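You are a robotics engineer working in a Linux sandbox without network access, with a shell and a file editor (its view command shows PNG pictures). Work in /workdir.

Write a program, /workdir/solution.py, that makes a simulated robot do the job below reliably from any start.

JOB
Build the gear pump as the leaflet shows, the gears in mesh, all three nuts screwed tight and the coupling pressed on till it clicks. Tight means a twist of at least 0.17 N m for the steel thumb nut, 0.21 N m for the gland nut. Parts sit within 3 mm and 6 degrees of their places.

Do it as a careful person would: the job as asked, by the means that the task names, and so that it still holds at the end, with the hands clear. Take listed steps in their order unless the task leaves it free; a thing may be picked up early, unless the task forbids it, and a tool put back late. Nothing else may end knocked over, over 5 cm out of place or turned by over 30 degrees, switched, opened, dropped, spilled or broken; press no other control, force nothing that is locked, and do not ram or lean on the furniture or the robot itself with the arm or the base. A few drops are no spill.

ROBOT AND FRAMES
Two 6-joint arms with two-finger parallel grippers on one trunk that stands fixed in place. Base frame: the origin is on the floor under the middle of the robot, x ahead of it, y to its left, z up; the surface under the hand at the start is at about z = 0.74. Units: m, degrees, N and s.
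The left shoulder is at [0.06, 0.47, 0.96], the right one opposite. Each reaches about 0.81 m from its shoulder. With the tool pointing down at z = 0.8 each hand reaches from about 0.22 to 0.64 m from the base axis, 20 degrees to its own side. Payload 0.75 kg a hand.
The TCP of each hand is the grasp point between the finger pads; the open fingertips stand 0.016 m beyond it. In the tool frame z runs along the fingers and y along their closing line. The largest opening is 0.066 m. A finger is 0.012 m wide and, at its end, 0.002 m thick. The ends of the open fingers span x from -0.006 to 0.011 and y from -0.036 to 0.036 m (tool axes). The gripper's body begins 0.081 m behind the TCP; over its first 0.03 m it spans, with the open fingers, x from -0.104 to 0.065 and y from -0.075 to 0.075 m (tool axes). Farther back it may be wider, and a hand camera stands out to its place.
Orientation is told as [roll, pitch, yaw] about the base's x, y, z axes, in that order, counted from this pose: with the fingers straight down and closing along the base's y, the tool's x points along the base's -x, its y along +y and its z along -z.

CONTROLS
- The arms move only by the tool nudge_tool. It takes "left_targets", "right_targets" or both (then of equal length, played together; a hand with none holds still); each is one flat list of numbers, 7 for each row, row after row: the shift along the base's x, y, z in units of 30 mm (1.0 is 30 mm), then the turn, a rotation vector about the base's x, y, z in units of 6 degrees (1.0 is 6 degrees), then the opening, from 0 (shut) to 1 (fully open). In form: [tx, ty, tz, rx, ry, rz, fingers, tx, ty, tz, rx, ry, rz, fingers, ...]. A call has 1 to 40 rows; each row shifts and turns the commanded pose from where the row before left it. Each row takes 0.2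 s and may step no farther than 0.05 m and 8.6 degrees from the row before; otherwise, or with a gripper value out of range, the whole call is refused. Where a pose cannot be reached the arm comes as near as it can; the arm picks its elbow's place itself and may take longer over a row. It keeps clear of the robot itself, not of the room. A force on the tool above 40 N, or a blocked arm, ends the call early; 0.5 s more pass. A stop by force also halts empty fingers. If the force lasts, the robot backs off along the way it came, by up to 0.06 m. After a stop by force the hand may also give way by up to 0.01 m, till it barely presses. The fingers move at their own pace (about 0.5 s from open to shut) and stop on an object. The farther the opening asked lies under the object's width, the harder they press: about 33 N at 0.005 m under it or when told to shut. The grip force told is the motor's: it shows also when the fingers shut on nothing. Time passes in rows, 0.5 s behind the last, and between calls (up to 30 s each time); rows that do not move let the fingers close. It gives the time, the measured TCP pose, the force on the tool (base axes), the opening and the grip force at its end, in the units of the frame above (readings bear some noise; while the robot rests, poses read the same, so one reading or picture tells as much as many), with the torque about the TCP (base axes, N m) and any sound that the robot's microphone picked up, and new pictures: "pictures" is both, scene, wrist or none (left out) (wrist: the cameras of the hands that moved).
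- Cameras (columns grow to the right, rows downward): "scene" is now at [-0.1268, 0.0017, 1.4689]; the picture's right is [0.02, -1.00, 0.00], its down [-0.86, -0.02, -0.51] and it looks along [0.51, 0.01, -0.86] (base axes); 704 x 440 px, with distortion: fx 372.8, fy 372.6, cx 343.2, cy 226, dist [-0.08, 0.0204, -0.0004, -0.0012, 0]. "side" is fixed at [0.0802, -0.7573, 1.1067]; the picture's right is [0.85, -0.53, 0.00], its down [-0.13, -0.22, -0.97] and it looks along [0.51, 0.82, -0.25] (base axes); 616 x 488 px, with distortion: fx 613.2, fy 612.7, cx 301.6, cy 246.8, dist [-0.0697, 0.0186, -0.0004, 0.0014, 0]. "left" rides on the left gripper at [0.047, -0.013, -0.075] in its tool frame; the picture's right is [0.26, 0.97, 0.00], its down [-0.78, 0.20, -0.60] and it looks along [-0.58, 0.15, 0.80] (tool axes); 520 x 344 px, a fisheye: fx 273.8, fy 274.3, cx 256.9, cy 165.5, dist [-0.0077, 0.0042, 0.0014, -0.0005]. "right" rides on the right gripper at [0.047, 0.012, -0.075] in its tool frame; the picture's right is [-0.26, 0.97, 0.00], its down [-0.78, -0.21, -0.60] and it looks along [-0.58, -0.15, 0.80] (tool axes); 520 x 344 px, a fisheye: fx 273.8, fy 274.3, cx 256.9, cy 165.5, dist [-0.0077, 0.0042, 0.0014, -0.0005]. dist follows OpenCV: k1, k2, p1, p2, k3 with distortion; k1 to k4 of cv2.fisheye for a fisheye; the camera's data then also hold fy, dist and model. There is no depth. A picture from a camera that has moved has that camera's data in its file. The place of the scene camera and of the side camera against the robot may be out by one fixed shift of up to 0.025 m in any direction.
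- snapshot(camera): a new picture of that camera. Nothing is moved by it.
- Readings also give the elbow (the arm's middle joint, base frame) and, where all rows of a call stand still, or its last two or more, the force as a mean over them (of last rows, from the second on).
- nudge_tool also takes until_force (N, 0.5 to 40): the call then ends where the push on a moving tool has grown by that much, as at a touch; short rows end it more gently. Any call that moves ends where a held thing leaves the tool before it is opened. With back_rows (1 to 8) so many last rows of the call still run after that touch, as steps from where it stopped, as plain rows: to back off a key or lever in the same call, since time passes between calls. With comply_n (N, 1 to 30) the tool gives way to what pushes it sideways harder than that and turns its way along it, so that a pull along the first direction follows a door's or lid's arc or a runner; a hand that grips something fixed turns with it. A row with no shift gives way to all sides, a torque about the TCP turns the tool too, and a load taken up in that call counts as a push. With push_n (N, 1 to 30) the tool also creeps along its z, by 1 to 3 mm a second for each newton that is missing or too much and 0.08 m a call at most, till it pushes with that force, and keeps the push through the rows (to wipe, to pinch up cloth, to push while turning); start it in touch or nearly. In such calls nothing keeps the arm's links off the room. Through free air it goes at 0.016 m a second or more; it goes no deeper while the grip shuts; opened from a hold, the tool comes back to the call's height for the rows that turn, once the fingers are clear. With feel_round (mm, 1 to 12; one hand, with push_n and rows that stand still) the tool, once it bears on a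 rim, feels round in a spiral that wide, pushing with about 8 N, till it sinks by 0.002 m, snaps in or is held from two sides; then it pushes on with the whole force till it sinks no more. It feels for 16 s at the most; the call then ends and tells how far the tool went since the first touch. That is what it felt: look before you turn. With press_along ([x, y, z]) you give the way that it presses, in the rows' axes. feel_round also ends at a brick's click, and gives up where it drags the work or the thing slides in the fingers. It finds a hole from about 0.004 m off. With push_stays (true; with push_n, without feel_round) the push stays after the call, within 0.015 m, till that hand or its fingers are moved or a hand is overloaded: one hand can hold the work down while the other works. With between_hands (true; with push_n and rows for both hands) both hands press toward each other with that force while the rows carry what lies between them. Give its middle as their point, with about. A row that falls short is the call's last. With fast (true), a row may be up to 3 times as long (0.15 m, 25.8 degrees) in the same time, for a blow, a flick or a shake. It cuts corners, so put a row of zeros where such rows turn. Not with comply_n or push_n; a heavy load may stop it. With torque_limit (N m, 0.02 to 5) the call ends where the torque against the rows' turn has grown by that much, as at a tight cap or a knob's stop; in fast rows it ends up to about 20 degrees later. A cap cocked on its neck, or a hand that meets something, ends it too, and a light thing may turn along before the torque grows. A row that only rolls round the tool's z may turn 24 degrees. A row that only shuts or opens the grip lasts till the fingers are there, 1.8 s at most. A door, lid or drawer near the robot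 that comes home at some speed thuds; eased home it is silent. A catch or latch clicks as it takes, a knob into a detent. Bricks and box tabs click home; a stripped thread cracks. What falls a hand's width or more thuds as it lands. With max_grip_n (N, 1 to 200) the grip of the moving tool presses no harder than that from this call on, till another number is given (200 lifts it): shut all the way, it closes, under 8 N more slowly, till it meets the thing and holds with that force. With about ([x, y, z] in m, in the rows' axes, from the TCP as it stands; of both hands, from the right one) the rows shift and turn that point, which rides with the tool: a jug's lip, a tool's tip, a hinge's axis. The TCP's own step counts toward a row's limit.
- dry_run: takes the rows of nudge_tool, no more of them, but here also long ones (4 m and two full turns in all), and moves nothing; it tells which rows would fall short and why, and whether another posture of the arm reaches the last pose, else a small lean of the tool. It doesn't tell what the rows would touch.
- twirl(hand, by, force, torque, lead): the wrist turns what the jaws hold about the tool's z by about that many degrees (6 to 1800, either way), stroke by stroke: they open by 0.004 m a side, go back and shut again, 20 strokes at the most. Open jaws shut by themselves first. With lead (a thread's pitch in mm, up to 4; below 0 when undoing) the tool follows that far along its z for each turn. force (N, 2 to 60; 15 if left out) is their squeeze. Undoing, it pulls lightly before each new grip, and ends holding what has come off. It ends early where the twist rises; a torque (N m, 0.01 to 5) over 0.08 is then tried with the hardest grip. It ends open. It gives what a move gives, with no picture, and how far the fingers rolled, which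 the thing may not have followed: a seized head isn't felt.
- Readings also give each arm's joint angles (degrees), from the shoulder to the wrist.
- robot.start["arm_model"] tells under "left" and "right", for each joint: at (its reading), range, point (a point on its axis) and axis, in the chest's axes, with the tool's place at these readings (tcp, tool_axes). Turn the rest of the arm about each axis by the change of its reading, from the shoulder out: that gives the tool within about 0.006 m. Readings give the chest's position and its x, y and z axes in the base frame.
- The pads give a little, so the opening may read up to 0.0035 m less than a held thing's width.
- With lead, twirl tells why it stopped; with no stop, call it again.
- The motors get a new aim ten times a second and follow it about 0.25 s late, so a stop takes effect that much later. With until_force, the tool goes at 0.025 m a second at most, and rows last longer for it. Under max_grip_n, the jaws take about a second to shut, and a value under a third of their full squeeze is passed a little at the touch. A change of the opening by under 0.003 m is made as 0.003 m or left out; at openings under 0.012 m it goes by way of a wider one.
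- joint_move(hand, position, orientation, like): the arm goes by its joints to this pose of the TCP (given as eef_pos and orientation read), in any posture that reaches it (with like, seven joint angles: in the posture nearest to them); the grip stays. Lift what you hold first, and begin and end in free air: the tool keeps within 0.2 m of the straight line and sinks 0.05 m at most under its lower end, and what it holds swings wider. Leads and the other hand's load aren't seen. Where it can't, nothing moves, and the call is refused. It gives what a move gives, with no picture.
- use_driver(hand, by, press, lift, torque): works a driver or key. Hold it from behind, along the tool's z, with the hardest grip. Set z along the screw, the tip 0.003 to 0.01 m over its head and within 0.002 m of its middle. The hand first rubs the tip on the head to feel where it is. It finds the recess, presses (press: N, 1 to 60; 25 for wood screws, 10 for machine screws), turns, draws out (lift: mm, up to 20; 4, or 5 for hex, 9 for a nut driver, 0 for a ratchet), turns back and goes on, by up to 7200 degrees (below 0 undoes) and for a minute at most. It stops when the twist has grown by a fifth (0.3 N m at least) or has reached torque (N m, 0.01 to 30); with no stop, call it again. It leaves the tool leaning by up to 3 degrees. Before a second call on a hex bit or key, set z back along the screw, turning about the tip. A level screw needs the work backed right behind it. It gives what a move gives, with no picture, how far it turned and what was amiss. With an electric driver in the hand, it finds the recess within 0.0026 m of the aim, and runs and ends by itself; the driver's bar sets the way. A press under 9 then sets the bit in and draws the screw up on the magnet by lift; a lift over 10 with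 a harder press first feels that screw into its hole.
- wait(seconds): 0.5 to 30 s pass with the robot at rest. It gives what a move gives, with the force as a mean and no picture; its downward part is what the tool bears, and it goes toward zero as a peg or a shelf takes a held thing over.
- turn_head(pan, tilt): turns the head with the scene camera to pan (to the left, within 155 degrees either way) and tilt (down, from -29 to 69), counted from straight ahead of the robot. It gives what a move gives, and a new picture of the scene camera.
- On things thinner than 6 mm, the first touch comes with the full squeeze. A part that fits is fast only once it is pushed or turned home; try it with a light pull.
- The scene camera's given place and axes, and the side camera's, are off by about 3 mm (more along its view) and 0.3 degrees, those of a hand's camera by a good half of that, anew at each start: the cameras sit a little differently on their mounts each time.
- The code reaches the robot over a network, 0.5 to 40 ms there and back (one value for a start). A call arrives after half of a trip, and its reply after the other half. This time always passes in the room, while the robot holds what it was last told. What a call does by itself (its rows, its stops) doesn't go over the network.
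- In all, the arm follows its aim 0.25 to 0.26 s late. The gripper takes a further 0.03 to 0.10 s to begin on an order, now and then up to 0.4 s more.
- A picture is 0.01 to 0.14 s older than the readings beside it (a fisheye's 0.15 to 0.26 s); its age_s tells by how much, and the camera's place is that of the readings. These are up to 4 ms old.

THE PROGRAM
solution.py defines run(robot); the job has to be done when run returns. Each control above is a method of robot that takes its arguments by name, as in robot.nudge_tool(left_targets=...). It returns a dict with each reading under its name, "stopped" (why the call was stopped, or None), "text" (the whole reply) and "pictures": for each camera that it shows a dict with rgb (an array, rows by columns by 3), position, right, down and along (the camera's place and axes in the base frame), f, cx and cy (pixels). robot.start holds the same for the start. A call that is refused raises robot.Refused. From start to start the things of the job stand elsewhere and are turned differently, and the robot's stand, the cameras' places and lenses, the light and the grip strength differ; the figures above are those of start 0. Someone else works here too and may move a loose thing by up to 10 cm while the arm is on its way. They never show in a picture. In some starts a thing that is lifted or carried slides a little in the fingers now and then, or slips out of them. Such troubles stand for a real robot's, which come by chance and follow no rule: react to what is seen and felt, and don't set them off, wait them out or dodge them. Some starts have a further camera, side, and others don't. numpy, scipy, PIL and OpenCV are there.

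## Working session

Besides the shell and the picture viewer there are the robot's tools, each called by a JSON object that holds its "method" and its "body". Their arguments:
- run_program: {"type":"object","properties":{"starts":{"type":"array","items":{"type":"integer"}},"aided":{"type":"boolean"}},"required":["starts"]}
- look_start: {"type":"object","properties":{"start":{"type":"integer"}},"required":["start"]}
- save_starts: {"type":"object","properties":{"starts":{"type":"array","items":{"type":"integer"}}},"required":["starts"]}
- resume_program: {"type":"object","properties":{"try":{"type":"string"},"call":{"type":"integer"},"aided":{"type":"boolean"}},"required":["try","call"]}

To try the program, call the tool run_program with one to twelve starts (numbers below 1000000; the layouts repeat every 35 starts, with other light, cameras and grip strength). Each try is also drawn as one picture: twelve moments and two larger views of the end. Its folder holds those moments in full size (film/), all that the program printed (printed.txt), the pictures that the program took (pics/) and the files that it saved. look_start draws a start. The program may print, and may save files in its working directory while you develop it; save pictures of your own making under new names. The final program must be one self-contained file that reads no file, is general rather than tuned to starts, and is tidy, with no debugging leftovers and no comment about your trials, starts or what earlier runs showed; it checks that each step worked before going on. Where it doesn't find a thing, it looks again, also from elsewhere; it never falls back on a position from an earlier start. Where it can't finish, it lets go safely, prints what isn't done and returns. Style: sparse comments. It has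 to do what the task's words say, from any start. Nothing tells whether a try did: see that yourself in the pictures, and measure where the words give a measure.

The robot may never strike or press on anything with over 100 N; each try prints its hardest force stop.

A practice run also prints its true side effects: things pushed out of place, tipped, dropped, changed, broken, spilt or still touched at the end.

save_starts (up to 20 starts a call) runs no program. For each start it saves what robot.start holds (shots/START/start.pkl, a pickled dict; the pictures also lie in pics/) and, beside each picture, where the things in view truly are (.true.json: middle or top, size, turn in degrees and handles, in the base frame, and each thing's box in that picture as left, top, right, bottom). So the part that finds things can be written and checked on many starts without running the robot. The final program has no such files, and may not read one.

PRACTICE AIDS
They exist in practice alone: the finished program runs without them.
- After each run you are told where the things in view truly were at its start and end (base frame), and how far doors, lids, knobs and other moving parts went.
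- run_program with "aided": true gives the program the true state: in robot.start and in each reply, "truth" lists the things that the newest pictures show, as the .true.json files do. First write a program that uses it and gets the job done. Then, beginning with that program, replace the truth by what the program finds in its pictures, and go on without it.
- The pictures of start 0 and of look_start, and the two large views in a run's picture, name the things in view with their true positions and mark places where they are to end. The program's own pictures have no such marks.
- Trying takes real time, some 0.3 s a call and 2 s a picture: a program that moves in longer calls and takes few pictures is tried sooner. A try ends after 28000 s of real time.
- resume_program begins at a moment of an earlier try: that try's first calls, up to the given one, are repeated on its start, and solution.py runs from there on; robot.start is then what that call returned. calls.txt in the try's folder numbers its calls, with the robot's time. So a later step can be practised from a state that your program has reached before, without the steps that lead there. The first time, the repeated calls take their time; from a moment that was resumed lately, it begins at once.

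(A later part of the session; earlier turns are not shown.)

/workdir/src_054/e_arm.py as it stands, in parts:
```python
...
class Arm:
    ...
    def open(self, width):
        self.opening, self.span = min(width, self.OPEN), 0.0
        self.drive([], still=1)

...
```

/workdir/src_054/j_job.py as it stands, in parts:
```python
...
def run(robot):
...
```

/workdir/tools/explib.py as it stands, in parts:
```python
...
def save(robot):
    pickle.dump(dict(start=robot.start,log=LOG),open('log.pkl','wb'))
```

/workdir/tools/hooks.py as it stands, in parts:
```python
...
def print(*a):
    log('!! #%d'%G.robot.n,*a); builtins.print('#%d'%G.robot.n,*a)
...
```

{"method": "run_program", "body": {"starts": [122,123,124,125,126,127,128,129,130,131,132,133], "aided": false}}

```text
start 122: the program ran to its end; ended at 1663 s after 1041 calls; force stops 0; side effects: none; picture: runs/054_start122/film.png
truly, at the start (base frame, m): dowel pin middle [0.585, 0.25, 0.76], turned -90.0 degrees; dowel pin middle [0.585, 0.202, 0.76], turned -90.0 degrees; carbon bush middle [0.516, 0.186, 0.747], turned -94.0 degrees; carbon bush middle [0.506, 0.236, 0.747], turned -82.0 degrees; gear case middle [0.524, -0.186, 0.748], turned -87.0 degrees; drive gear middle [0.585, 0.364, 0.785], turned -79.0 degrees; idler gear middle [0.585, 0.304, 0.766], turned -79.0 degrees; pump cover middle [0.646, -0.174, 0.752], turned -102.0 degrees; shaft seal middle [0.437, 0.231, 0.747], turned -85.0 degrees; steel thumb nut middle [0.396, -0.137, 0.75], turned -53.0 degrees; steel thumb nut middle [0.512, -0.085, 0.75], turned -109.0 degrees; gland nut middle [0.437, -0.232, 0.75], turned -74.0 degrees; shaft coupling middle [0.555, 0.413, 0.752], turned -68.0 degrees
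truly, at the end (base frame, m): dowel pin middle [0.589, 0.066, 0.786], turned 169.0 degrees; dowel pin middle [0.589, -0.006, 0.786], turned -178.0 degrees; carbon bush middle [0.575, 0.018, 0.775], turned -29.0 degrees; carbon bush middle [0.575, 0.043, 0.775], turned -139.0 degrees; gear case middle [0.574, 0.031, 0.79], turned -90.0 degrees; drive gear middle [0.575, 0.043, 0.811], turned -54.0 degrees; idler gear middle [0.575, 0.018, 0.792], turned -145.0 degrees; pump cover middle [0.575, 0.03, 0.81], turned -90.0 degrees; shaft seal middle [0.575, 0.043, 0.824], turned -35.0 degrees; steel thumb nut middle [0.575, -0.024, 0.818], turned -38.0 degrees; steel thumb nut middle [0.575, 0.084, 0.818], turned -46.0 degrees; gland nut middle [0.575, 0.043, 0.825], turned 147.0 degrees; shaft coupling middle [0.575, 0.043, 0.851], turned -46.0 degrees
the pump is built

start 123: the program ran to its end; ended at 1699 s after 1096 calls; force stops 0; side effects: none; picture: runs/054_start123/film.png
truly, at the start (base frame, m): dowel pin middle [0.585, 0.25, 0.76], turned -90.0 degrees; dowel pin middle [0.585, 0.202, 0.76], turned -90.0 degrees; carbon bush middle [0.38, 0.135, 0.747], turned -66.0 degrees; carbon bush middle [0.502, 0.164, 0.747], turned -86.0 degrees; gear case middle [0.515, -0.126, 0.748], turned -80.0 degrees; drive gear middle [0.585, 0.364, 0.785], turned -79.0 degrees; idler gear middle [0.585, 0.304, 0.766], turned -79.0 degrees; pump cover middle [0.655, -0.089, 0.752], turned -118.0 degrees; shaft seal middle [0.397, 0.287, 0.747], turned -109.0 degrees; steel thumb nut middle [0.437, -0.1, 0.75], turned -117.0 degrees; steel thumb nut middle [0.359, -0.131, 0.75], turned -65.0 degrees; gland nut middle [0.496, -0.268,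 0.75], turned -113.0 degrees; shaft coupling middle [0.456, 0.318, 0.752], turned -117.0 degrees
truly, at the end (base frame, m): dowel pin middle [0.589, 0.066, 0.786], turned 169.0 degrees; dowel pin middle [0.589, -0.006, 0.787], turned 175.0 degrees; carbon bush middle [0.575, 0.043, 0.775], turned -105.0 degrees; carbon bush middle [0.575, 0.018, 0.775], turned -153.0 degrees; gear case middle [0.574, 0.031, 0.79], turned -90.0 degrees; drive gear middle [0.575, 0.043, 0.811], turned -174.0 degrees; idler gear middle [0.575, 0.018, 0.792], turned 12.0 degrees; pump cover middle [0.574, 0.031, 0.81], turned -90.0 degrees; shaft seal middle [0.574, 0.043, 0.824], turned 173.0 degrees; steel thumb nut middle [0.575, 0.084, 0.818], turned -115.0 degrees; steel thumb nut middle [0.575, -0.024, 0.818], turned -154.0 degrees; gland nut middle [0.574, 0.043, 0.825], turned 123.0 degrees; shaft coupling middle [0.574, 0.043, 0.851], turned 156.0 degrees
the pump is built

start 124: the program ran to its end; ended at 1680 s after 1029 calls; force stops 0; side effects: none; picture: runs/054_start124/film.png
truly, at the start (base frame, m): dowel pin middle [0.585, 0.25, 0.76], turned -90.0 degrees; dowel pin middle [0.585, 0.202, 0.76], turned -90.0 degrees; carbon bush middle [0.515, 0.189, 0.747], turned -92.0 degrees; carbon bush middle [0.463, 0.187, 0.747], turned -111.0 degrees; gear case middle [0.516, -0.19, 0.748], turned -100.0 degrees; drive gear middle [0.585, 0.364, 0.785], turned -79.0 degrees; idler gear middle [0.585, 0.304, 0.766], turned -79.0 degrees; pump cover middle [0.614, -0.134, 0.752], turned -88.0 degrees; shaft seal middle [0.513, 0.319, 0.747], turned -88.0 degrees; steel thumb nut middle [0.419, -0.052, 0.75], turned -64.0 degrees;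 steel thumb nut middle [0.347, -0.089, 0.75], turned -86.0 degrees; gland nut middle [0.388, -0.242, 0.75], turned -72.0 degrees; shaft coupling middle [0.432, 0.327, 0.752], turned -57.0 degrees
truly, at the end (base frame, m): dowel pin middle [0.589, 0.066, 0.787], turned 169.0 degrees; dowel pin middle [0.589, -0.006, 0.787], turned 175.0 degrees; carbon bush middle [0.575, 0.018, 0.775], turned -22.0 degrees; carbon bush middle [0.575, 0.043, 0.775], turned -12.0 degrees; gear case middle [0.575, 0.031, 0.79], turned -90.0 degrees; drive gear middle [0.575, 0.043, 0.811], turned -54.0 degrees; idler gear middle [0.574, 0.018, 0.792], turned -145.0 degrees; pump cover middle [0.574, 0.031, 0.81], turned -90.0 degrees; shaft seal middle [0.574, 0.043, 0.824], turned -57.0 degrees; steel thumb nut middle [0.575, 0.084, 0.818], turned -56.0 degrees; steel thumb nut middle [0.575, -0.024, 0.818], turned 137.0 degrees; gland nut middle [0.574, 0.043, 0.825], turned 148.0 degrees; shaft coupling middle [0.575, 0.043, 0.851], turned -20.0 degrees
cover: the cover isn't where it was
the pump is built

start 125: the program ran to its end; ended at 1554 s after 977 calls; force stops 0; side effects: none; picture: runs/054_start125/film.png
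truly, at the start (base frame, m): dowel pin middle [0.585, 0.25, 0.76], turned -90.0 degrees; dowel pin middle [0.585, 0.202, 0.76], turned -90.0 degrees; carbon bush middle [0.539, 0.224, 0.747], turned -92.0 degrees; carbon bush middle [0.473, 0.138, 0.747], turned -60.0 degrees; gear case middle [0.491, -0.116, 0.748], turned -95.0 degrees; drive gear middle [0.585, 0.364, 0.785], turned -79.0 degrees; idler gear middle [0.585, 0.304, 0.766], turned -79.0 degrees; pump cover middle [0.682, -0.185, 0.752], turned -77.0 degrees; shaft seal middle [0.53, 0.35, 0.747], turned -55.0 degrees; steel thumb nut middle [0.36, -0.013, 0.75], turned -124.0 degrees; steel thumb nut middle [0.557, -0.128, 0.75], turned -52.0 degrees; gland nut middle [0.372, -0.157, 0.75], turned -112.0 degrees; shaft coupling middle [0.39, 0.236, 0.752], turned -115.0 degrees
truly, at the end (base frame, m): dowel pin middle [0.589, 0.066, 0.787], turned 169.0 degrees; dowel pin middle [0.589, -0.006, 0.787], turned 171.0 degrees; carbon bush middle [0.575, 0.018, 0.775], turned -156.0 degrees; carbon bush middle [0.575, 0.043, 0.775], turned 20.0 degrees; gear case middle [0.574, 0.03, 0.79], turned -90.0 degrees; drive gear middle [0.575, 0.043, 0.811], turned -51.0 degrees; idler gear middle [0.575, 0.018, 0.792], turned -149.0 degrees; pump cover middle [0.574, 0.031, 0.81], turned -90.0 degrees; shaft seal middle [0.575, 0.043, 0.824], turned -23.0 degrees; steel thumb nut middle [0.575, 0.084, 0.818], turned -81.0 degrees; steel thumb nut middle [0.575, -0.024, 0.818], turned -42.0 degrees; gland nut middle [0.574, 0.043, 0.825], turned -120.0 degrees; shaft coupling middle [0.575, 0.043, 0.851], turned -64.0 degrees
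the pump is built

start 126: the program ran to its end; ended at 1628 s after 1020 calls; force stops 0; side effects: none; picture: runs/054_start126/film.png
truly, at the start (base frame, m): dowel pin middle [0.585, 0.25, 0.76], turned -90.0 degrees; dowel pin middle [0.585, 0.202, 0.76], turned -90.0 degrees; carbon bush middle [0.514, 0.07, 0.747], turned -98.0 degrees; carbon bush middle [0.481, 0.253, 0.747], turned -59.0 degrees; gear case middle [0.503, -0.169, 0.748], turned -81.0 degrees; drive gear middle [0.585, 0.364, 0.785], turned -79.0 degrees; idler gear middle [0.585, 0.304, 0.766], turned -79.0 degrees; pump cover middle [0.627, -0.14, 0.752], turned -126.0 degrees; shaft seal middle [0.457, 0.188, 0.747], turned -84.0 degrees; steel thumb nut middle [0.394, -0.072, 0.75], turned -57.0 degrees; steel thumb nut middle [0.299, -0.057, 0.75], turned -67.0 degrees; gland nut middle [0.389, -0.262, 0.75], turned -92.0 degrees; shaft coupling middle [0.406, 0.277, 0.752], turned -60.0 degrees
truly, at the end (base frame, m): dowel pin middle [0.589, 0.066, 0.787], turned 169.0 degrees; dowel pin middle [0.589, -0.006, 0.786], turned 174.0 degrees; carbon bush middle [0.575, 0.043, 0.775], turned -116.0 degrees; carbon bush middle [0.575, 0.018, 0.775], turned -133.0 degrees; gear case middle [0.575, 0.031, 0.79], turned -90.0 degrees; drive gear middle [0.575, 0.042, 0.811], turned -168.0 degrees; idler gear middle [0.575, 0.018, 0.792], turned -139.0 degrees; pump cover middle [0.575, 0.03, 0.81], turned -90.0 degrees; shaft seal middle [0.575, 0.043, 0.824], turned -151.0 degrees; steel thumb nut middle [0.575, -0.024, 0.818], turned -41.0 degrees; steel thumb nut middle [0.575, 0.084, 0.818], turned 24.0 degrees; gland nut middle [0.575, 0.042, 0.825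], turned 138.0 degrees; shaft coupling middle [0.575, 0.043, 0.851], turned -131.0 degrees
the pump is built

start 127: the program ran to its end; ended at 1680 s after 1076 calls; force stops 0; side effects: none; picture: runs/054_start127/film.png
truly, at the start (base frame, m): dowel pin middle [0.585, 0.25, 0.76], turned -90.0 degrees; dowel pin middle [0.585, 0.202, 0.76], turned -90.0 degrees; carbon bush middle [0.514, 0.076, 0.747], turned -128.0 degrees; carbon bush middle [0.502, 0.183, 0.747], turned -112.0 degrees; gear case middle [0.524, -0.128, 0.748], turned -97.0 degrees; drive gear middle [0.585, 0.364, 0.785], turned -79.0 degrees; idler gear middle [0.585, 0.304, 0.766], turned -79.0 degrees; pump cover middle [0.687, -0.199, 0.752], turned -87.0 degrees; shaft seal middle [0.391, 0.236, 0.747], turned -96.0 degrees; steel thumb nut middle [0.443, -0.073, 0.75], turned -93.0 degrees; steel thumb nut middle [0.454, -0.162, 0.75], turned -92.0 degrees; gland nut middle [0.34, -0.124, 0.75], turned -57.0 degrees; shaft coupling middle [0.438, 0.305, 0.752], turned -74.0 degrees
truly, at the end (base frame, m): dowel pin middle [0.589, 0.066, 0.786], turned 169.0 degrees; dowel pin middle [0.589, -0.006, 0.786], turned -179.0 degrees; carbon bush middle [0.575, 0.043, 0.775], turned -143.0 degrees; carbon bush middle [0.575, 0.018, 0.775], turned -167.0 degrees; gear case middle [0.574, 0.03, 0.79], turned -90.0 degrees; drive gear middle [0.575, 0.043, 0.811], turned -167.0 degrees; idler gear middle [0.575, 0.018, 0.792], turned -138.0 degrees; pump cover middle [0.575, 0.03, 0.81], turned -90.0 degrees; shaft seal middle [0.575, 0.043, 0.824], turned -164.0 degrees; steel thumb nut middle [0.575, 0.084, 0.818], turned -106.0 degrees; steel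 thumb nut middle [0.575, -0.024, 0.818], turned -172.0 degrees; gland nut middle [0.575, 0.043, 0.825], turned -36.0 degrees; shaft coupling middle [0.575, 0.043, 0.851], turned -150.0 degrees
the pump is built

start 128: the program ran to its end; ended at 1617 s after 1010 calls; force stops 0; side effects: none; picture: runs/054_start128/film.png
truly, at the start (base frame, m): dowel pin middle [0.585, 0.25, 0.76], turned -90.0 degrees; dowel pin middle [0.585, 0.202, 0.76], turned -90.0 degrees; carbon bush middle [0.52, 0.169, 0.747], turned -85.0 degrees; carbon bush middle [0.372, 0.152, 0.747], turned -51.0 degrees; gear case middle [0.499, -0.11, 0.748], turned -96.0 degrees; drive gear middle [0.585, 0.364, 0.785], turned -79.0 degrees; idler gear middle [0.585, 0.304, 0.766], turned -79.0 degrees; pump cover middle [0.62, -0.143, 0.752], turned -67.0 degrees; shaft seal middle [0.448, 0.185, 0.747], turned -97.0 degrees; steel thumb nut middle [0.392, -0.067, 0.75], turned -56.0 degrees; steel thumb nut middle [0.481, -0.237, 0.75], turned -116.0 degrees; gland nut middle [0.362, -0.176, 0.75], turned -90.0 degrees; shaft coupling middle [0.377, 0.323, 0.752], turned -77.0 degrees
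truly, at the end (base frame, m): dowel pin middle [0.589, 0.066, 0.786], turned 169.0 degrees; dowel pin middle [0.589, -0.006, 0.787], turned -179.0 degrees; carbon bush middle [0.575, 0.043, 0.775], turned -127.0 degrees; carbon bush middle [0.575, 0.018, 0.775], turned 44.0 degrees; gear case middle [0.575, 0.03, 0.79], turned -90.0 degrees; drive gear middle [0.575, 0.043, 0.811], turned -54.0 degrees; idler gear middle [0.575, 0.018, 0.792], turned -146.0 degrees; pump cover middle [0.575, 0.031, 0.81], turned -91.0 degrees; shaft seal middle [0.575, 0.043, 0.824], turned -43.0 degrees; steel thumb nut middle [0.575, 0.084, 0.818], turned -46.0 degrees; steel thumb nut middle [0.575, -0.024, 0.818], turned -83.0 degrees; gland nut middle [0.575, 0.043, 0.825], turned -105.0 degrees; shaft coupling middle [0.575, 0.043, 0.851], turned -32.0 degrees
the pump is built

start 129: the program ran to its end; ended at 1624 s after 1073 calls; force stops 0; side effects: none; picture: runs/054_start129/film.png
truly, at the start (base frame, m): dowel pin middle [0.585, 0.25, 0.76], turned -90.0 degrees; dowel pin middle [0.585, 0.202, 0.76], turned -90.0 degrees; carbon bush middle [0.491, 0.107, 0.747], turned -65.0 degrees; carbon bush middle [0.357, 0.176, 0.747], turned -129.0 degrees; gear case middle [0.5, -0.224, 0.748], turned -89.0 degrees; drive gear middle [0.585, 0.364, 0.785], turned -79.0 degrees; idler gear middle [0.585, 0.304, 0.766], turned -79.0 degrees; pump cover middle [0.613, -0.142, 0.752], turned -124.0 degrees; shaft seal middle [0.465, 0.252, 0.747], turned -98.0 degrees; steel thumb nut middle [0.473, -0.01, 0.75], turned -93.0 degrees; steel thumb nut middle [0.354, -0.067, 0.75], turned -116.0 degrees; gland nut middle [0.427, -0.243,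 0.75], turned -59.0 degrees; shaft coupling middle [0.431, 0.33, 0.752], turned -101.0 degrees
truly, at the end (base frame, m): dowel pin middle [0.589, 0.066, 0.787], turned 169.0 degrees; dowel pin middle [0.589, -0.006, 0.787], turned 169.0 degrees; carbon bush middle [0.575, 0.042, 0.775], turned 33.0 degrees; carbon bush middle [0.575, 0.017, 0.775], turned -34.0 degrees; gear case middle [0.574, 0.03, 0.79], turned -90.0 degrees; drive gear middle [0.575, 0.042, 0.811], turned -46.0 degrees; idler gear middle [0.575, 0.017, 0.792], turned -10.0 degrees; pump cover middle [0.574, 0.029, 0.81], turned -90.0 degrees; shaft seal middle [0.575, 0.042, 0.824], turned -52.0 degrees; steel thumb nut middle [0.575, 0.084, 0.818], turned -100.0 degrees; steel thumb nut middle [0.575, -0.024, 0.818], turned 145.0 degrees; gland nut middle [0.575, 0.042, 0.825], turned 26.0 degrees; shaft coupling middle [0.575, 0.042, 0.851], turned -60.0 degrees
cover: the left hand holds nothing
the pump is built

start 130: the program ran to its end; ended at 1868 s after 1154 calls; force stops 0; side effects: none; picture: runs/054_start130/film.png
truly, at the start (base frame, m): dowel pin middle [0.585, 0.25, 0.76], turned -90.0 degrees; dowel pin middle [0.585, 0.202, 0.76], turned -90.0 degrees; carbon bush middle [0.417, 0.08, 0.747], turned -70.0 degrees; carbon bush middle [0.434, 0.151, 0.747], turned -68.0 degrees; gear case middle [0.513, -0.233, 0.748], turned -91.0 degrees; drive gear middle [0.585, 0.364, 0.785], turned -79.0 degrees; idler gear middle [0.585, 0.304, 0.766], turned -79.0 degrees; pump cover middle [0.61, -0.232, 0.752], turned -105.0 degrees; shaft seal middle [0.435, 0.187, 0.747], turned -93.0 degrees; steel thumb nut middle [0.355, -0.062, 0.75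], turned -111.0 degrees; steel thumb nut middle [0.487, -0.077, 0.75], turned -55.0 degrees; gland nut middle [0.351, -0.196, 0.75], turned -71.0 degrees; shaft coupling middle [0.397, 0.3, 0.752], turned -120.0 degrees
truly, at the end (base frame, m): dowel pin middle [0.589, 0.066, 0.787], turned 169.0 degrees; dowel pin middle [0.589, -0.006, 0.787], turned -172.0 degrees; carbon bush middle [0.575, 0.042, 0.775], turned 36.0 degrees; carbon bush middle [0.575, 0.017, 0.775], turned -3.0 degrees; gear case middle [0.575, 0.03, 0.79], turned -90.0 degrees; drive gear middle [0.575, 0.042, 0.811], turned -34.0 degrees; idler gear middle [0.576, 0.017, 0.792], turned 161.0 degrees; pump cover middle [0.575, 0.03, 0.81], turned -90.0 degrees; shaft seal middle [0.576, 0.042, 0.824], turned -24.0 degrees; steel thumb nut middle [0.575, 0.084, 0.818], turned -74.0 degrees; steel thumb nut middle [0.575, -0.024, 0.818], turned -41.0 degrees; gland nut middle [0.576, 0.042, 0.825], turned 155.0 degrees; shaft coupling middle [0.575, 0.042, 0.851], turned -61.0 degrees
idler gear: the left hand holds nothing
the pump is built

start 131: the program ran to its end; ended at 1734 s after 1092 calls; force stops 0; side effects: none; picture: runs/054_start131/film.png
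truly, at the start (base frame, m): dowel pin middle [0.585, 0.25, 0.76], turned -90.0 degrees; dowel pin middle [0.585, 0.202, 0.76], turned -90.0 degrees; carbon bush middle [0.428, 0.165, 0.747], turned -88.0 degrees; carbon bush middle [0.451, 0.218, 0.747], turned -103.0 degrees; gear case middle [0.493, -0.145, 0.748], turned -97.0 degrees; drive gear middle [0.585, 0.364, 0.785], turned -79.0 degrees; idler gear middle [0.585, 0.304, 0.766], turned -79.0 degrees; pump cover middle [0.638, -0.204, 0.752], turned -98.0 degrees; shaft seal middle [0.522, 0.306, 0.747], turned -98.0 degrees; steel thumb nut middle [0.382, -0.003, 0.75], turned -67.0 degrees; steel thumb nut middle [0.406, -0.221, 0.75], turned -118.0 degrees; gland nut middle [0.354, -0.24, 0.75], turned -79.0 degrees; shaft coupling middle [0.411, 0.271, 0.752], turned -73.0 degrees
truly, at the end (base frame, m): dowel pin middle [0.589, 0.066, 0.786], turned 169.0 degrees; dowel pin middle [0.589, -0.006, 0.787], turned -169.0 degrees; carbon bush middle [0.575, 0.043, 0.775], turned 13.0 degrees; carbon bush middle [0.575, 0.018, 0.775], turned -31.0 degrees; gear case middle [0.574, 0.03, 0.79], turned -90.0 degrees; drive gear middle [0.574, 0.043, 0.811], turned -35.0 degrees; idler gear middle [0.574, 0.018, 0.792], turned 15.0 degrees; pump cover middle [0.574, 0.03, 0.81], turned -90.0 degrees; shaft seal middle [0.574, 0.043, 0.824], turned -43.0 degrees; steel thumb nut middle [0.575, 0.084, 0.818], turned -27.0 degrees; steel thumb nut middle [0.575, -0.024, 0.818], turned 166.0 degrees; gland nut middle [0.574, 0.043, 0.825], turned 2.0 degrees; shaft coupling middle [0.574, 0.043, 0.851], turned -15.0 degrees
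gear case: the gear case isn't where it was
the pump is built

start 132: the program ran to its end; ended at 1659 s after 1042 calls; force stops 0; side effects: none; picture: runs/054_start132/film.png
truly, at the start (base frame, m): dowel pin middle [0.585, 0.25, 0.76], turned -90.0 degrees; dowel pin middle [0.585, 0.202, 0.76], turned -90.0 degrees; carbon bush middle [0.438, 0.193, 0.747], turned -102.0 degrees; carbon bush middle [0.547, 0.132, 0.747], turned -103.0 degrees; gear case middle [0.502, -0.207, 0.748], turned -89.0 degrees; drive gear middle [0.585, 0.364, 0.785], turned -79.0 degrees; idler gear middle [0.585, 0.304, 0.766], turned -79.0 degrees; pump cover middle [0.651, -0.186, 0.752], turned -119.0 degrees; shaft seal middle [0.482, 0.225, 0.747], turned -104.0 degrees; steel thumb nut middle [0.399, -0.044, 0.75], turned -79.0 degrees; steel thumb nut middle [0.56, -0.257, 0.75], turned -109.0 degrees; gland nut middle [0.544, -0.32, 0.75], turned -98.0 degrees; shaft coupling middle [0.411, 0.236, 0.752], turned -58.0 degrees; gear pump leaflet middle [0.756, 0.124, 0.873], turned -84.0 degrees
truly, at the end (base frame, m): dowel pin middle [0.589, 0.066, 0.787], turned 168.0 degrees; dowel pin middle [0.589, -0.006, 0.787], turned -178.0 degrees; carbon bush middle [0.575, 0.018, 0.775], turned -164.0 degrees; carbon bush middle [0.575, 0.043, 0.775], turned -24.0 degrees; gear case middle [0.575, 0.03, 0.79], turned -90.0 degrees; drive gear middle [0.574, 0.043, 0.811], turned -163.0 degrees; idler gear middle [0.574, 0.018, 0.792], turned -145.0 degrees; pump cover middle [0.574, 0.031, 0.81], turned -90.0 degrees; shaft seal middle [0.574, 0.043, 0.824], turned -167.0 degrees; steel thumb nut middle [0.575, 0.084, 0.818], turned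 -115.0 degrees; steel thumb nut middle [0.575, -0.024, 0.818], turned -170.0 degrees; gland nut middle [0.574, 0.043, 0.825], turned -4.0 degrees; shaft coupling middle [0.574, 0.043, 0.851], turned -120.0 degrees
cover: the cover isn't where it was
the pump is built

start 133: the program ran to its end; ended at 1732 s after 1107 calls; force stops 0; side effects: none; picture: runs/054_start133/film.png
truly, at the start (base frame, m): dowel pin middle [0.585, 0.25, 0.76], turned -90.0 degrees; dowel pin middle [0.585, 0.202, 0.76], turned -90.0 degrees; carbon bush middle [0.484, 0.186, 0.747], turned -59.0 degrees; carbon bush middle [0.452, 0.14, 0.747], turned -74.0 degrees; gear case middle [0.508, -0.128, 0.748], turned -93.0 degrees; drive gear middle [0.585, 0.364, 0.785], turned -79.0 degrees; idler gear middle [0.585, 0.304, 0.766], turned -79.0 degrees; pump cover middle [0.639, -0.211, 0.752], turned -89.0 degrees; shaft seal middle [0.374, 0.235, 0.747], turned -105.0 degrees; steel thumb nut middle [0.453, -0.013, 0.75], turned -120.0 degrees; steel thumb nut middle [0.375, -0.167, 0.75], turned -112.0 degrees; gland nut middle [0.515, -0.249, 0.75], turned -74.0 degrees; shaft coupling middle [0.407, 0.293, 0.752], turned -96.0 degrees
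truly, at the end (base frame, m): dowel pin middle [0.589, 0.066, 0.787], turned 169.0 degrees; dowel pin middle [0.589, -0.006, 0.787], turned 169.0 degrees; carbon bush middle [0.575, 0.042, 0.775], turned 46.0 degrees; carbon bush middle [0.575, 0.017, 0.775], turned 9.0 degrees; gear case middle [0.575, 0.03, 0.79], turned -90.0 degrees; drive gear middle [0.575, 0.042, 0.811], turned -56.0 degrees; idler gear middle [0.575, 0.017, 0.792], turned -145.0 degrees; pump cover middle [0.575, 0.03, 0.81], turned -90.0 degrees; shaft seal middle [0.575, 0.042, 0.824], turned -50.0 degrees; steel thumb nut middle [0.575, 0.084, 0.818], turned -113.0 degrees; steel thumb nut middle [0.575, -0.024, 0.818], turned 157.0 degrees; gland nut middle [0.575, 0.042, 0.825], turned 17.0 degrees; shaft coupling middle [0.575, 0.042, 0.851], turned -52.0 degrees
gear case: the gear case isn't where it was
cover: the cover sticks
the pump is built
```

```bash
cd /workdir; cmp solution.py /tmp/final_054.py && echo "solution.py = tested build"; ls runs/054_start130 runs/054_start130/film; head -c 1500 runs/054_start130/calls.txt; echo; echo ...; tail -n 25 runs/054_start130/calls.txt | cut -c1-220; for s in $(seq 122 133); do echo "$s: $(tr '\n' '|' < runs/054_start$s/printed.txt)"; done
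```

```text
solution.py = tested build
runs/054_start130:
calls.txt
film
film.png
pics
printed.txt
solution.py

runs/054_start130/film:
00_0s.png
01_54s.png
02_105s.png
03_187s.png
04_293s.png
05_453s.png
06_666s.png
07_820s.png
08_1011s.png
09_1312s.png
10_1562s.png
11_1868s.png
1 1.0 s joint_move
2 3.2 s nudge_tool
3 3.9 s joint_move
4 4.6 s joint_move
5 8.8 s nudge_tool
6 9.5 s joint_move
7 10.7 s turn_head
8 21.7 s nudge_tool
9 22.4 s joint_move
10 23.1 s nudge_tool
11 27.8 s nudge_tool
12 28.5 s joint_move
13 29.2 s nudge_tool
14 32.7 s nudge_tool
15 33.4 s joint_move
16 34.1 s nudge_tool
17 36.9 s nudge_tool
18 37.6 s joint_move
19 38.4 s nudge_tool
20 40.9 s nudge_tool
21 41.6 s joint_move
22 42.4 s nudge_tool
23 43.5 s nudge_tool
24 48.7 s nudge_tool
25 49.4 s joint_move
26 53.8 s nudge_tool
27 54.5 s joint_move
28 55.2 s nudge_tool
29 60.0 s nudge_tool
30 60.8 s joint_move
31 61.5 s nudge_tool
32 64.8 s nudge_tool
33 65.5 s joint_move
34 66.2 s nudge_tool
35 69.1 s nudge_tool
36 69.9 s joint_move
37 70.6 s nudge_tool
38 73.2 s nudge_tool
39 73.9 s joint_move
40 74.6 s nudge_tool
41 77.6 s nudge_tool
42 78.3 s joint_move
43 79.1 s nudge_tool
44 85.9 s nudge_tool
45 86.7 s joint_move
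46 88.2 s nudge_tool
47 88.9 s nudge_tool
48 90.2 s nudge_tool
49 91.3 s nudge_tool
50 92.1 s nudge_tool
51 93.5 s nudge_tool
52 94.2 s nudge_tool
53 95.2 s nudge_tool
54 96.9 s nudge_tool
55 98.3 s nudge_tool
56 99.0 s nudge_tool
57 100.7 s nudge_tool
58 104.7 s nudge_tool
59 105.5 s joint_move
60 107.2 s nudge_tool
61 107.9 s nudge_tool
62 109.7 s nudge_tool
63 111.0 s nudge_tool
64 111.7 s nudge_tool
65 113.3 s nudge_tool
66 114.7 s nudge_tool
67 116.0 s nudge_tool
68 117.3 s nudge_tool
69 119.0 s nudge_tool
70 119.7 s nudge_tool
71 120.8 s nudge_tool
72 122.6 s
...
1130 1836.1 s nudge_tool
1131 1836.8 s joint_move
1132 1838.0 s nudge_tool
1133 1838.8 s nudge_tool
1134 1840.2 s nudge_tool
1135 1841.4 s nudge_tool
1136 1842.1 s nudge_tool
1137 1843.8 s nudge_tool
1138 1845.1 s nudge_tool
1139 1846.5 s nudge_tool
1140 1847.8 s nudge_tool
1141 1849.1 s nudge_tool
1142 1850.4 s nudge_tool
1143 1851.1 s nudge_tool
1144 1852.8 s nudge_tool
1145 1853.9 s nudge_tool
1146 1855.0 s nudge_tool
1147 1856.3 s nudge_tool
1148 1857.5 s nudge_tool
1149 1858.4 s nudge_tool
1150 1860.1 s nudge_tool
1151 1861.4 s nudge_tool
1152 1862.2 s nudge_tool
1153 1867.4 s nudge_tool
1154 1868.1 s joint_move
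122: the pump is built|
123: the pump is built|
124: cover: the cover isn't where it was|the pump is built|
125: the pump is built|
126: the pump is built|
127: the pump is built|
128: the pump is built|
129: cover: the left hand holds nothing|the pump is built|
130: idler gear: the left hand holds nothing|the pump is built|
131: gear case: the gear case isn't where it was|the pump is built|
132: cover: the cover isn't where it was|the pump is built|
133: gear case: the gear case isn't where it was|cover: the cover sticks|the pump is built|
```

View /workdir/runs/054_start130/film.png

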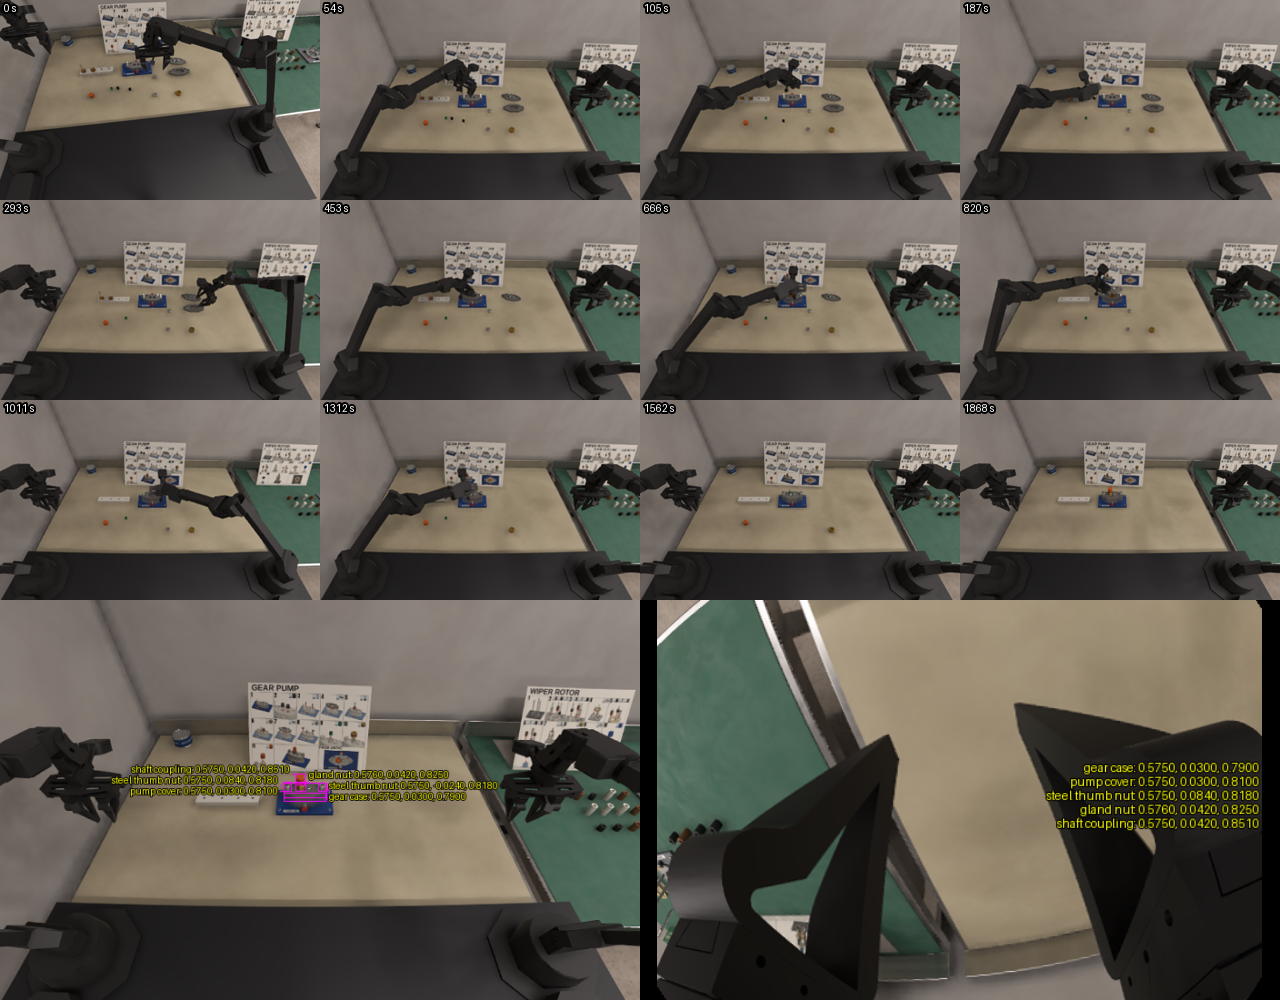

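```bash
cd /workdir; python3 - <<'E'
yaws={122:(-54,-145),123:(-174,12),124:(-54,-145),125:(-51,-149),126:(-168,-139),127:(-167,-138),128:(-54,-146),129:(-46,-10),130:(-34,161),131:(-35,15),132:(-163,-145),133:(-56,-145)}
print('tooth-to-gap offset from ideal 18 deg:',{k:(a+b)%36-18 for k,(a,b) in yaws.items()})
E
for s in 129 130 133; do echo == $s; ls runs/054_start$s/pics/*.png | xargs -n1 basename | tr '\n' ' ' | sed 's/\.png//g; s/_left/L/g; s/_right/R/g; s/_scene/S/g'; echo; grep -n "turn_head" runs/054_start$s/calls.txt | tr '\n' ';'; echo; done; cat runs/054_start130/pics/$(ls runs/054_start130/pics | grep json | sed -n 60p) | head -c 700
```

```text
tooth-to-gap offset from ideal 18 deg: {122: -1, 123: 0, 124: -1, 125: -2, 126: -1, 127: 1, 128: -2, 129: -2, 130: 1, 131: -2, 132: -2, 133: -3}
== 129
000L 000R 000S 000_side 008S 012R 016R 020R 023R 027R 035L 039L 043L 046L 050L 054L 059L 063L 065L 070L 076L 080L 088L 093L 099L 1020L 102L 1039L 105L 1066L 1097L 109L 1103L 1106L 1108L 1112L 1117L 1120L 1125L 1134L 115L 118L 125L 130L 136L 139L 141L 146L 151L 155L 164L 168L 174L 177L 179L 184L 189L 193L 200L 205L 209S 212R 217R 220R 222R 224R 227R 232R 244L 248L 251L 254L 256L 259L 263L 265L 271L 273L 283L 288L 293L 296L 298L 304L 309L 312L 322L 326L 331L 335L 337L 342L 347L 350L 359L 363L 367S 370R 374R 377R 379R 381R 393R 397R 400R 402R 405R 409R 413R 425L 429L 432L 434L 436L 439L 448S 451L 455L 458L 460L 462L 465L 469L 472L 478L 485L 489L 497R 500R 502R 506R 511R 514R 521R 526R 548R 567R 586R 605R 623R 642R 673R 703R 727L 730L 732L 736L 741L 745L 751L 755L 778L 796L 815L 836L 867L 898L 904L 907L 909L 913L 918L 921L 931L 935L 940S 944R 947R 949R 953R 958R 970L 973L 975L 979L 984L 988L 995L 999L 
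7:7 10.1 s turn_head;178:178 271.4 s turn_head;326:326 490.0 s turn_head;403:403 604.4 s turn_head;880:880 1334.2 s turn_head;
== 130
000L 000R 000S 000_side 008S 012R 016R 020R 023R 027R 035L 039L 043L 046L 050L 054L 059L 063L 065L 070L 076L 080L 087L 092L 098L 1012L 1016L 101L 1020S 1024R 1027R 1029R 1033R 1038R 104L 1050L 1053L 1055L 1059L 1064L 1067L 1075L 1079L 108L 1100L 1118L 1146L 114L 1176L 117L 1182L 1186L 1188L 1192L 1197L 1200L 1207L 1216L 124L 129L 135L 138L 140L 145L 150L 154L 166L 170L 176L 179L 181L 186L 191L 195L 204L 209L 213S 216R 221R 224R 226R 228R 231R 236R 249L 253L 256L 259L 261L 264L 268L 270L 279L 287L 290L 302L 306L 312L 315L 317L 322L 328L 331L 339L 344L 349L 352L 354L 366S 370L 375L 380L 386L 389L 391L 395L 400L 411L 416L 422L 428L 431L 433L 437L 442L 446L 455L 459L 463L 467S 470R 474R 477R 479R 481R 490R 495R 498R 500R 502R 505R 509R 521L 525L 528L 530L 532L 535L 539L 541L 546L 552L 564L 568L 575R 578R 580R 585R 590R 593R 599R 603R 626R 645R 663R 682R 700R 719R 750R 780R 804L 807L 809L 814L 819L 822L 827L 832L 854L 873L 891L 913L 944L 974L 980L 983L 985L 990L 995L 998L 
7:7 10.7 s turn_head;182:182 277.3 s turn_head;325:325 484.8 s turn_head;421:421 697.4 s turn_head;959:959 1562.4 s turn_head;
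== 133
000L 000R 000S 000_side 008S 012R 016R 020R 023R 027R 035L 039L 043L 046L 050L 054L 059L 063L 065L 071L 077L 081L 087L 091L 097L 1001R 1013L 1016L 1018L 101L 1023L 1028L 1031L 1039L 103L 1043L 1064L 1086L 108L 1116L 1138L 1141L 1143L 1147L 114L 1152L 1155L 1160L 1169L 117L 124L 129L 135L 138L 140L 145L 150L 154L 165L 169L 181L 186L 192L 195L 197L 201L 207L 210L 220L 225L 229S 232R 236R 240R 244S 247R 251R 255R 257R 260R 263R 268R 280L 284L 287L 289L 291L 294L 299L 301L 306L 309L 311L 324L 328L 334L 337L 339L 343L 348L 352L 360L 364L 370L 373L 375L 379L 384L 387L 412L 427L 431L 435S 438R 442R 445R 447R 450R 462R 466R 469R 471R 474R 477R 482R 493L 497L 500L 502L 505L 508L 512L 514L 517L 535L 545L 549L 557R 560R 562R 566R 571R 574R 582R 586R 609R 628R 647R 665R 684R 702R 727R 758R 781L 785L 787L 791L 796L 799L 804L 808L 830L 848L 867L 895L 926L 947L 950L 952L 956L 961L 964L 975L 979L 983S 987R 990R 992R 996R 
7:7 11.0 s turn_head;196:196 297.7 s turn_head;210:210 324.9 s turn_head;391:391 580.3 s turn_head;922:922 1434.3 s turn_head;
{"position": [0.4749, 0.0654, 0.8721], "right": [0.1543, 0.9806, -0.1206], "down": [0.2497, 0.0795, 0.9651], "along": [0.956, -0.179, -0.2326], "f": 273.8, "cx": 256.9, "cy": 165.5, "fy": 274.3, "dist": [-0.0077, 0.0042, 0.0014, -0.0005], "model": "fisheye", "age_s": 0.205}
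```

```bash
cd /workdir; cat > /tmp/sh.py <<'E'
import sys,glob,numpy as np,cv2
from PIL import Image
def sheet(run,ns,out,cols=4):
    ims=[]
    for n in ns:
        f=sorted(glob.glob(f'/workdir/runs/{run}/pics/{n:03d}_*.png'))[0]
        im=np.array(Image.open(f).convert('RGB')).astype(float); im=(255*(im/max(120,np.percentile(im,98))).clip(0,1)**.7).astype(np.uint8)
        im=cv2.resize(im,(416,275)); cv2.putText(im,f'{run[-3:]}:{n}',(3,16),0,.55,(255,255,0),1,cv2.LINE_AA); ims.append(im)
    while len(ims)%cols: ims.append(np.zeros_like(ims[0]))
    Image.fromarray(np.vstack([np.hstack(ims[k:k+cols]) for k in range(0,len(ims),cols)])).save(out)
sheet('054_start130',[349,352,354,366,370,375,380,386,391,395,400,411,416,422,433,455],'/workdir/pics/a.png')
sheet('054_start129',[429,434,436,439,448,451,460,462,465,472,478,489],'/workdir/pics/b.png')
sheet('054_start133',[508,512,514,517,535,545,549,557],'/workdir/pics/c.png')
E
python3 /tmp/sh.py
```

```text
(no output)
```

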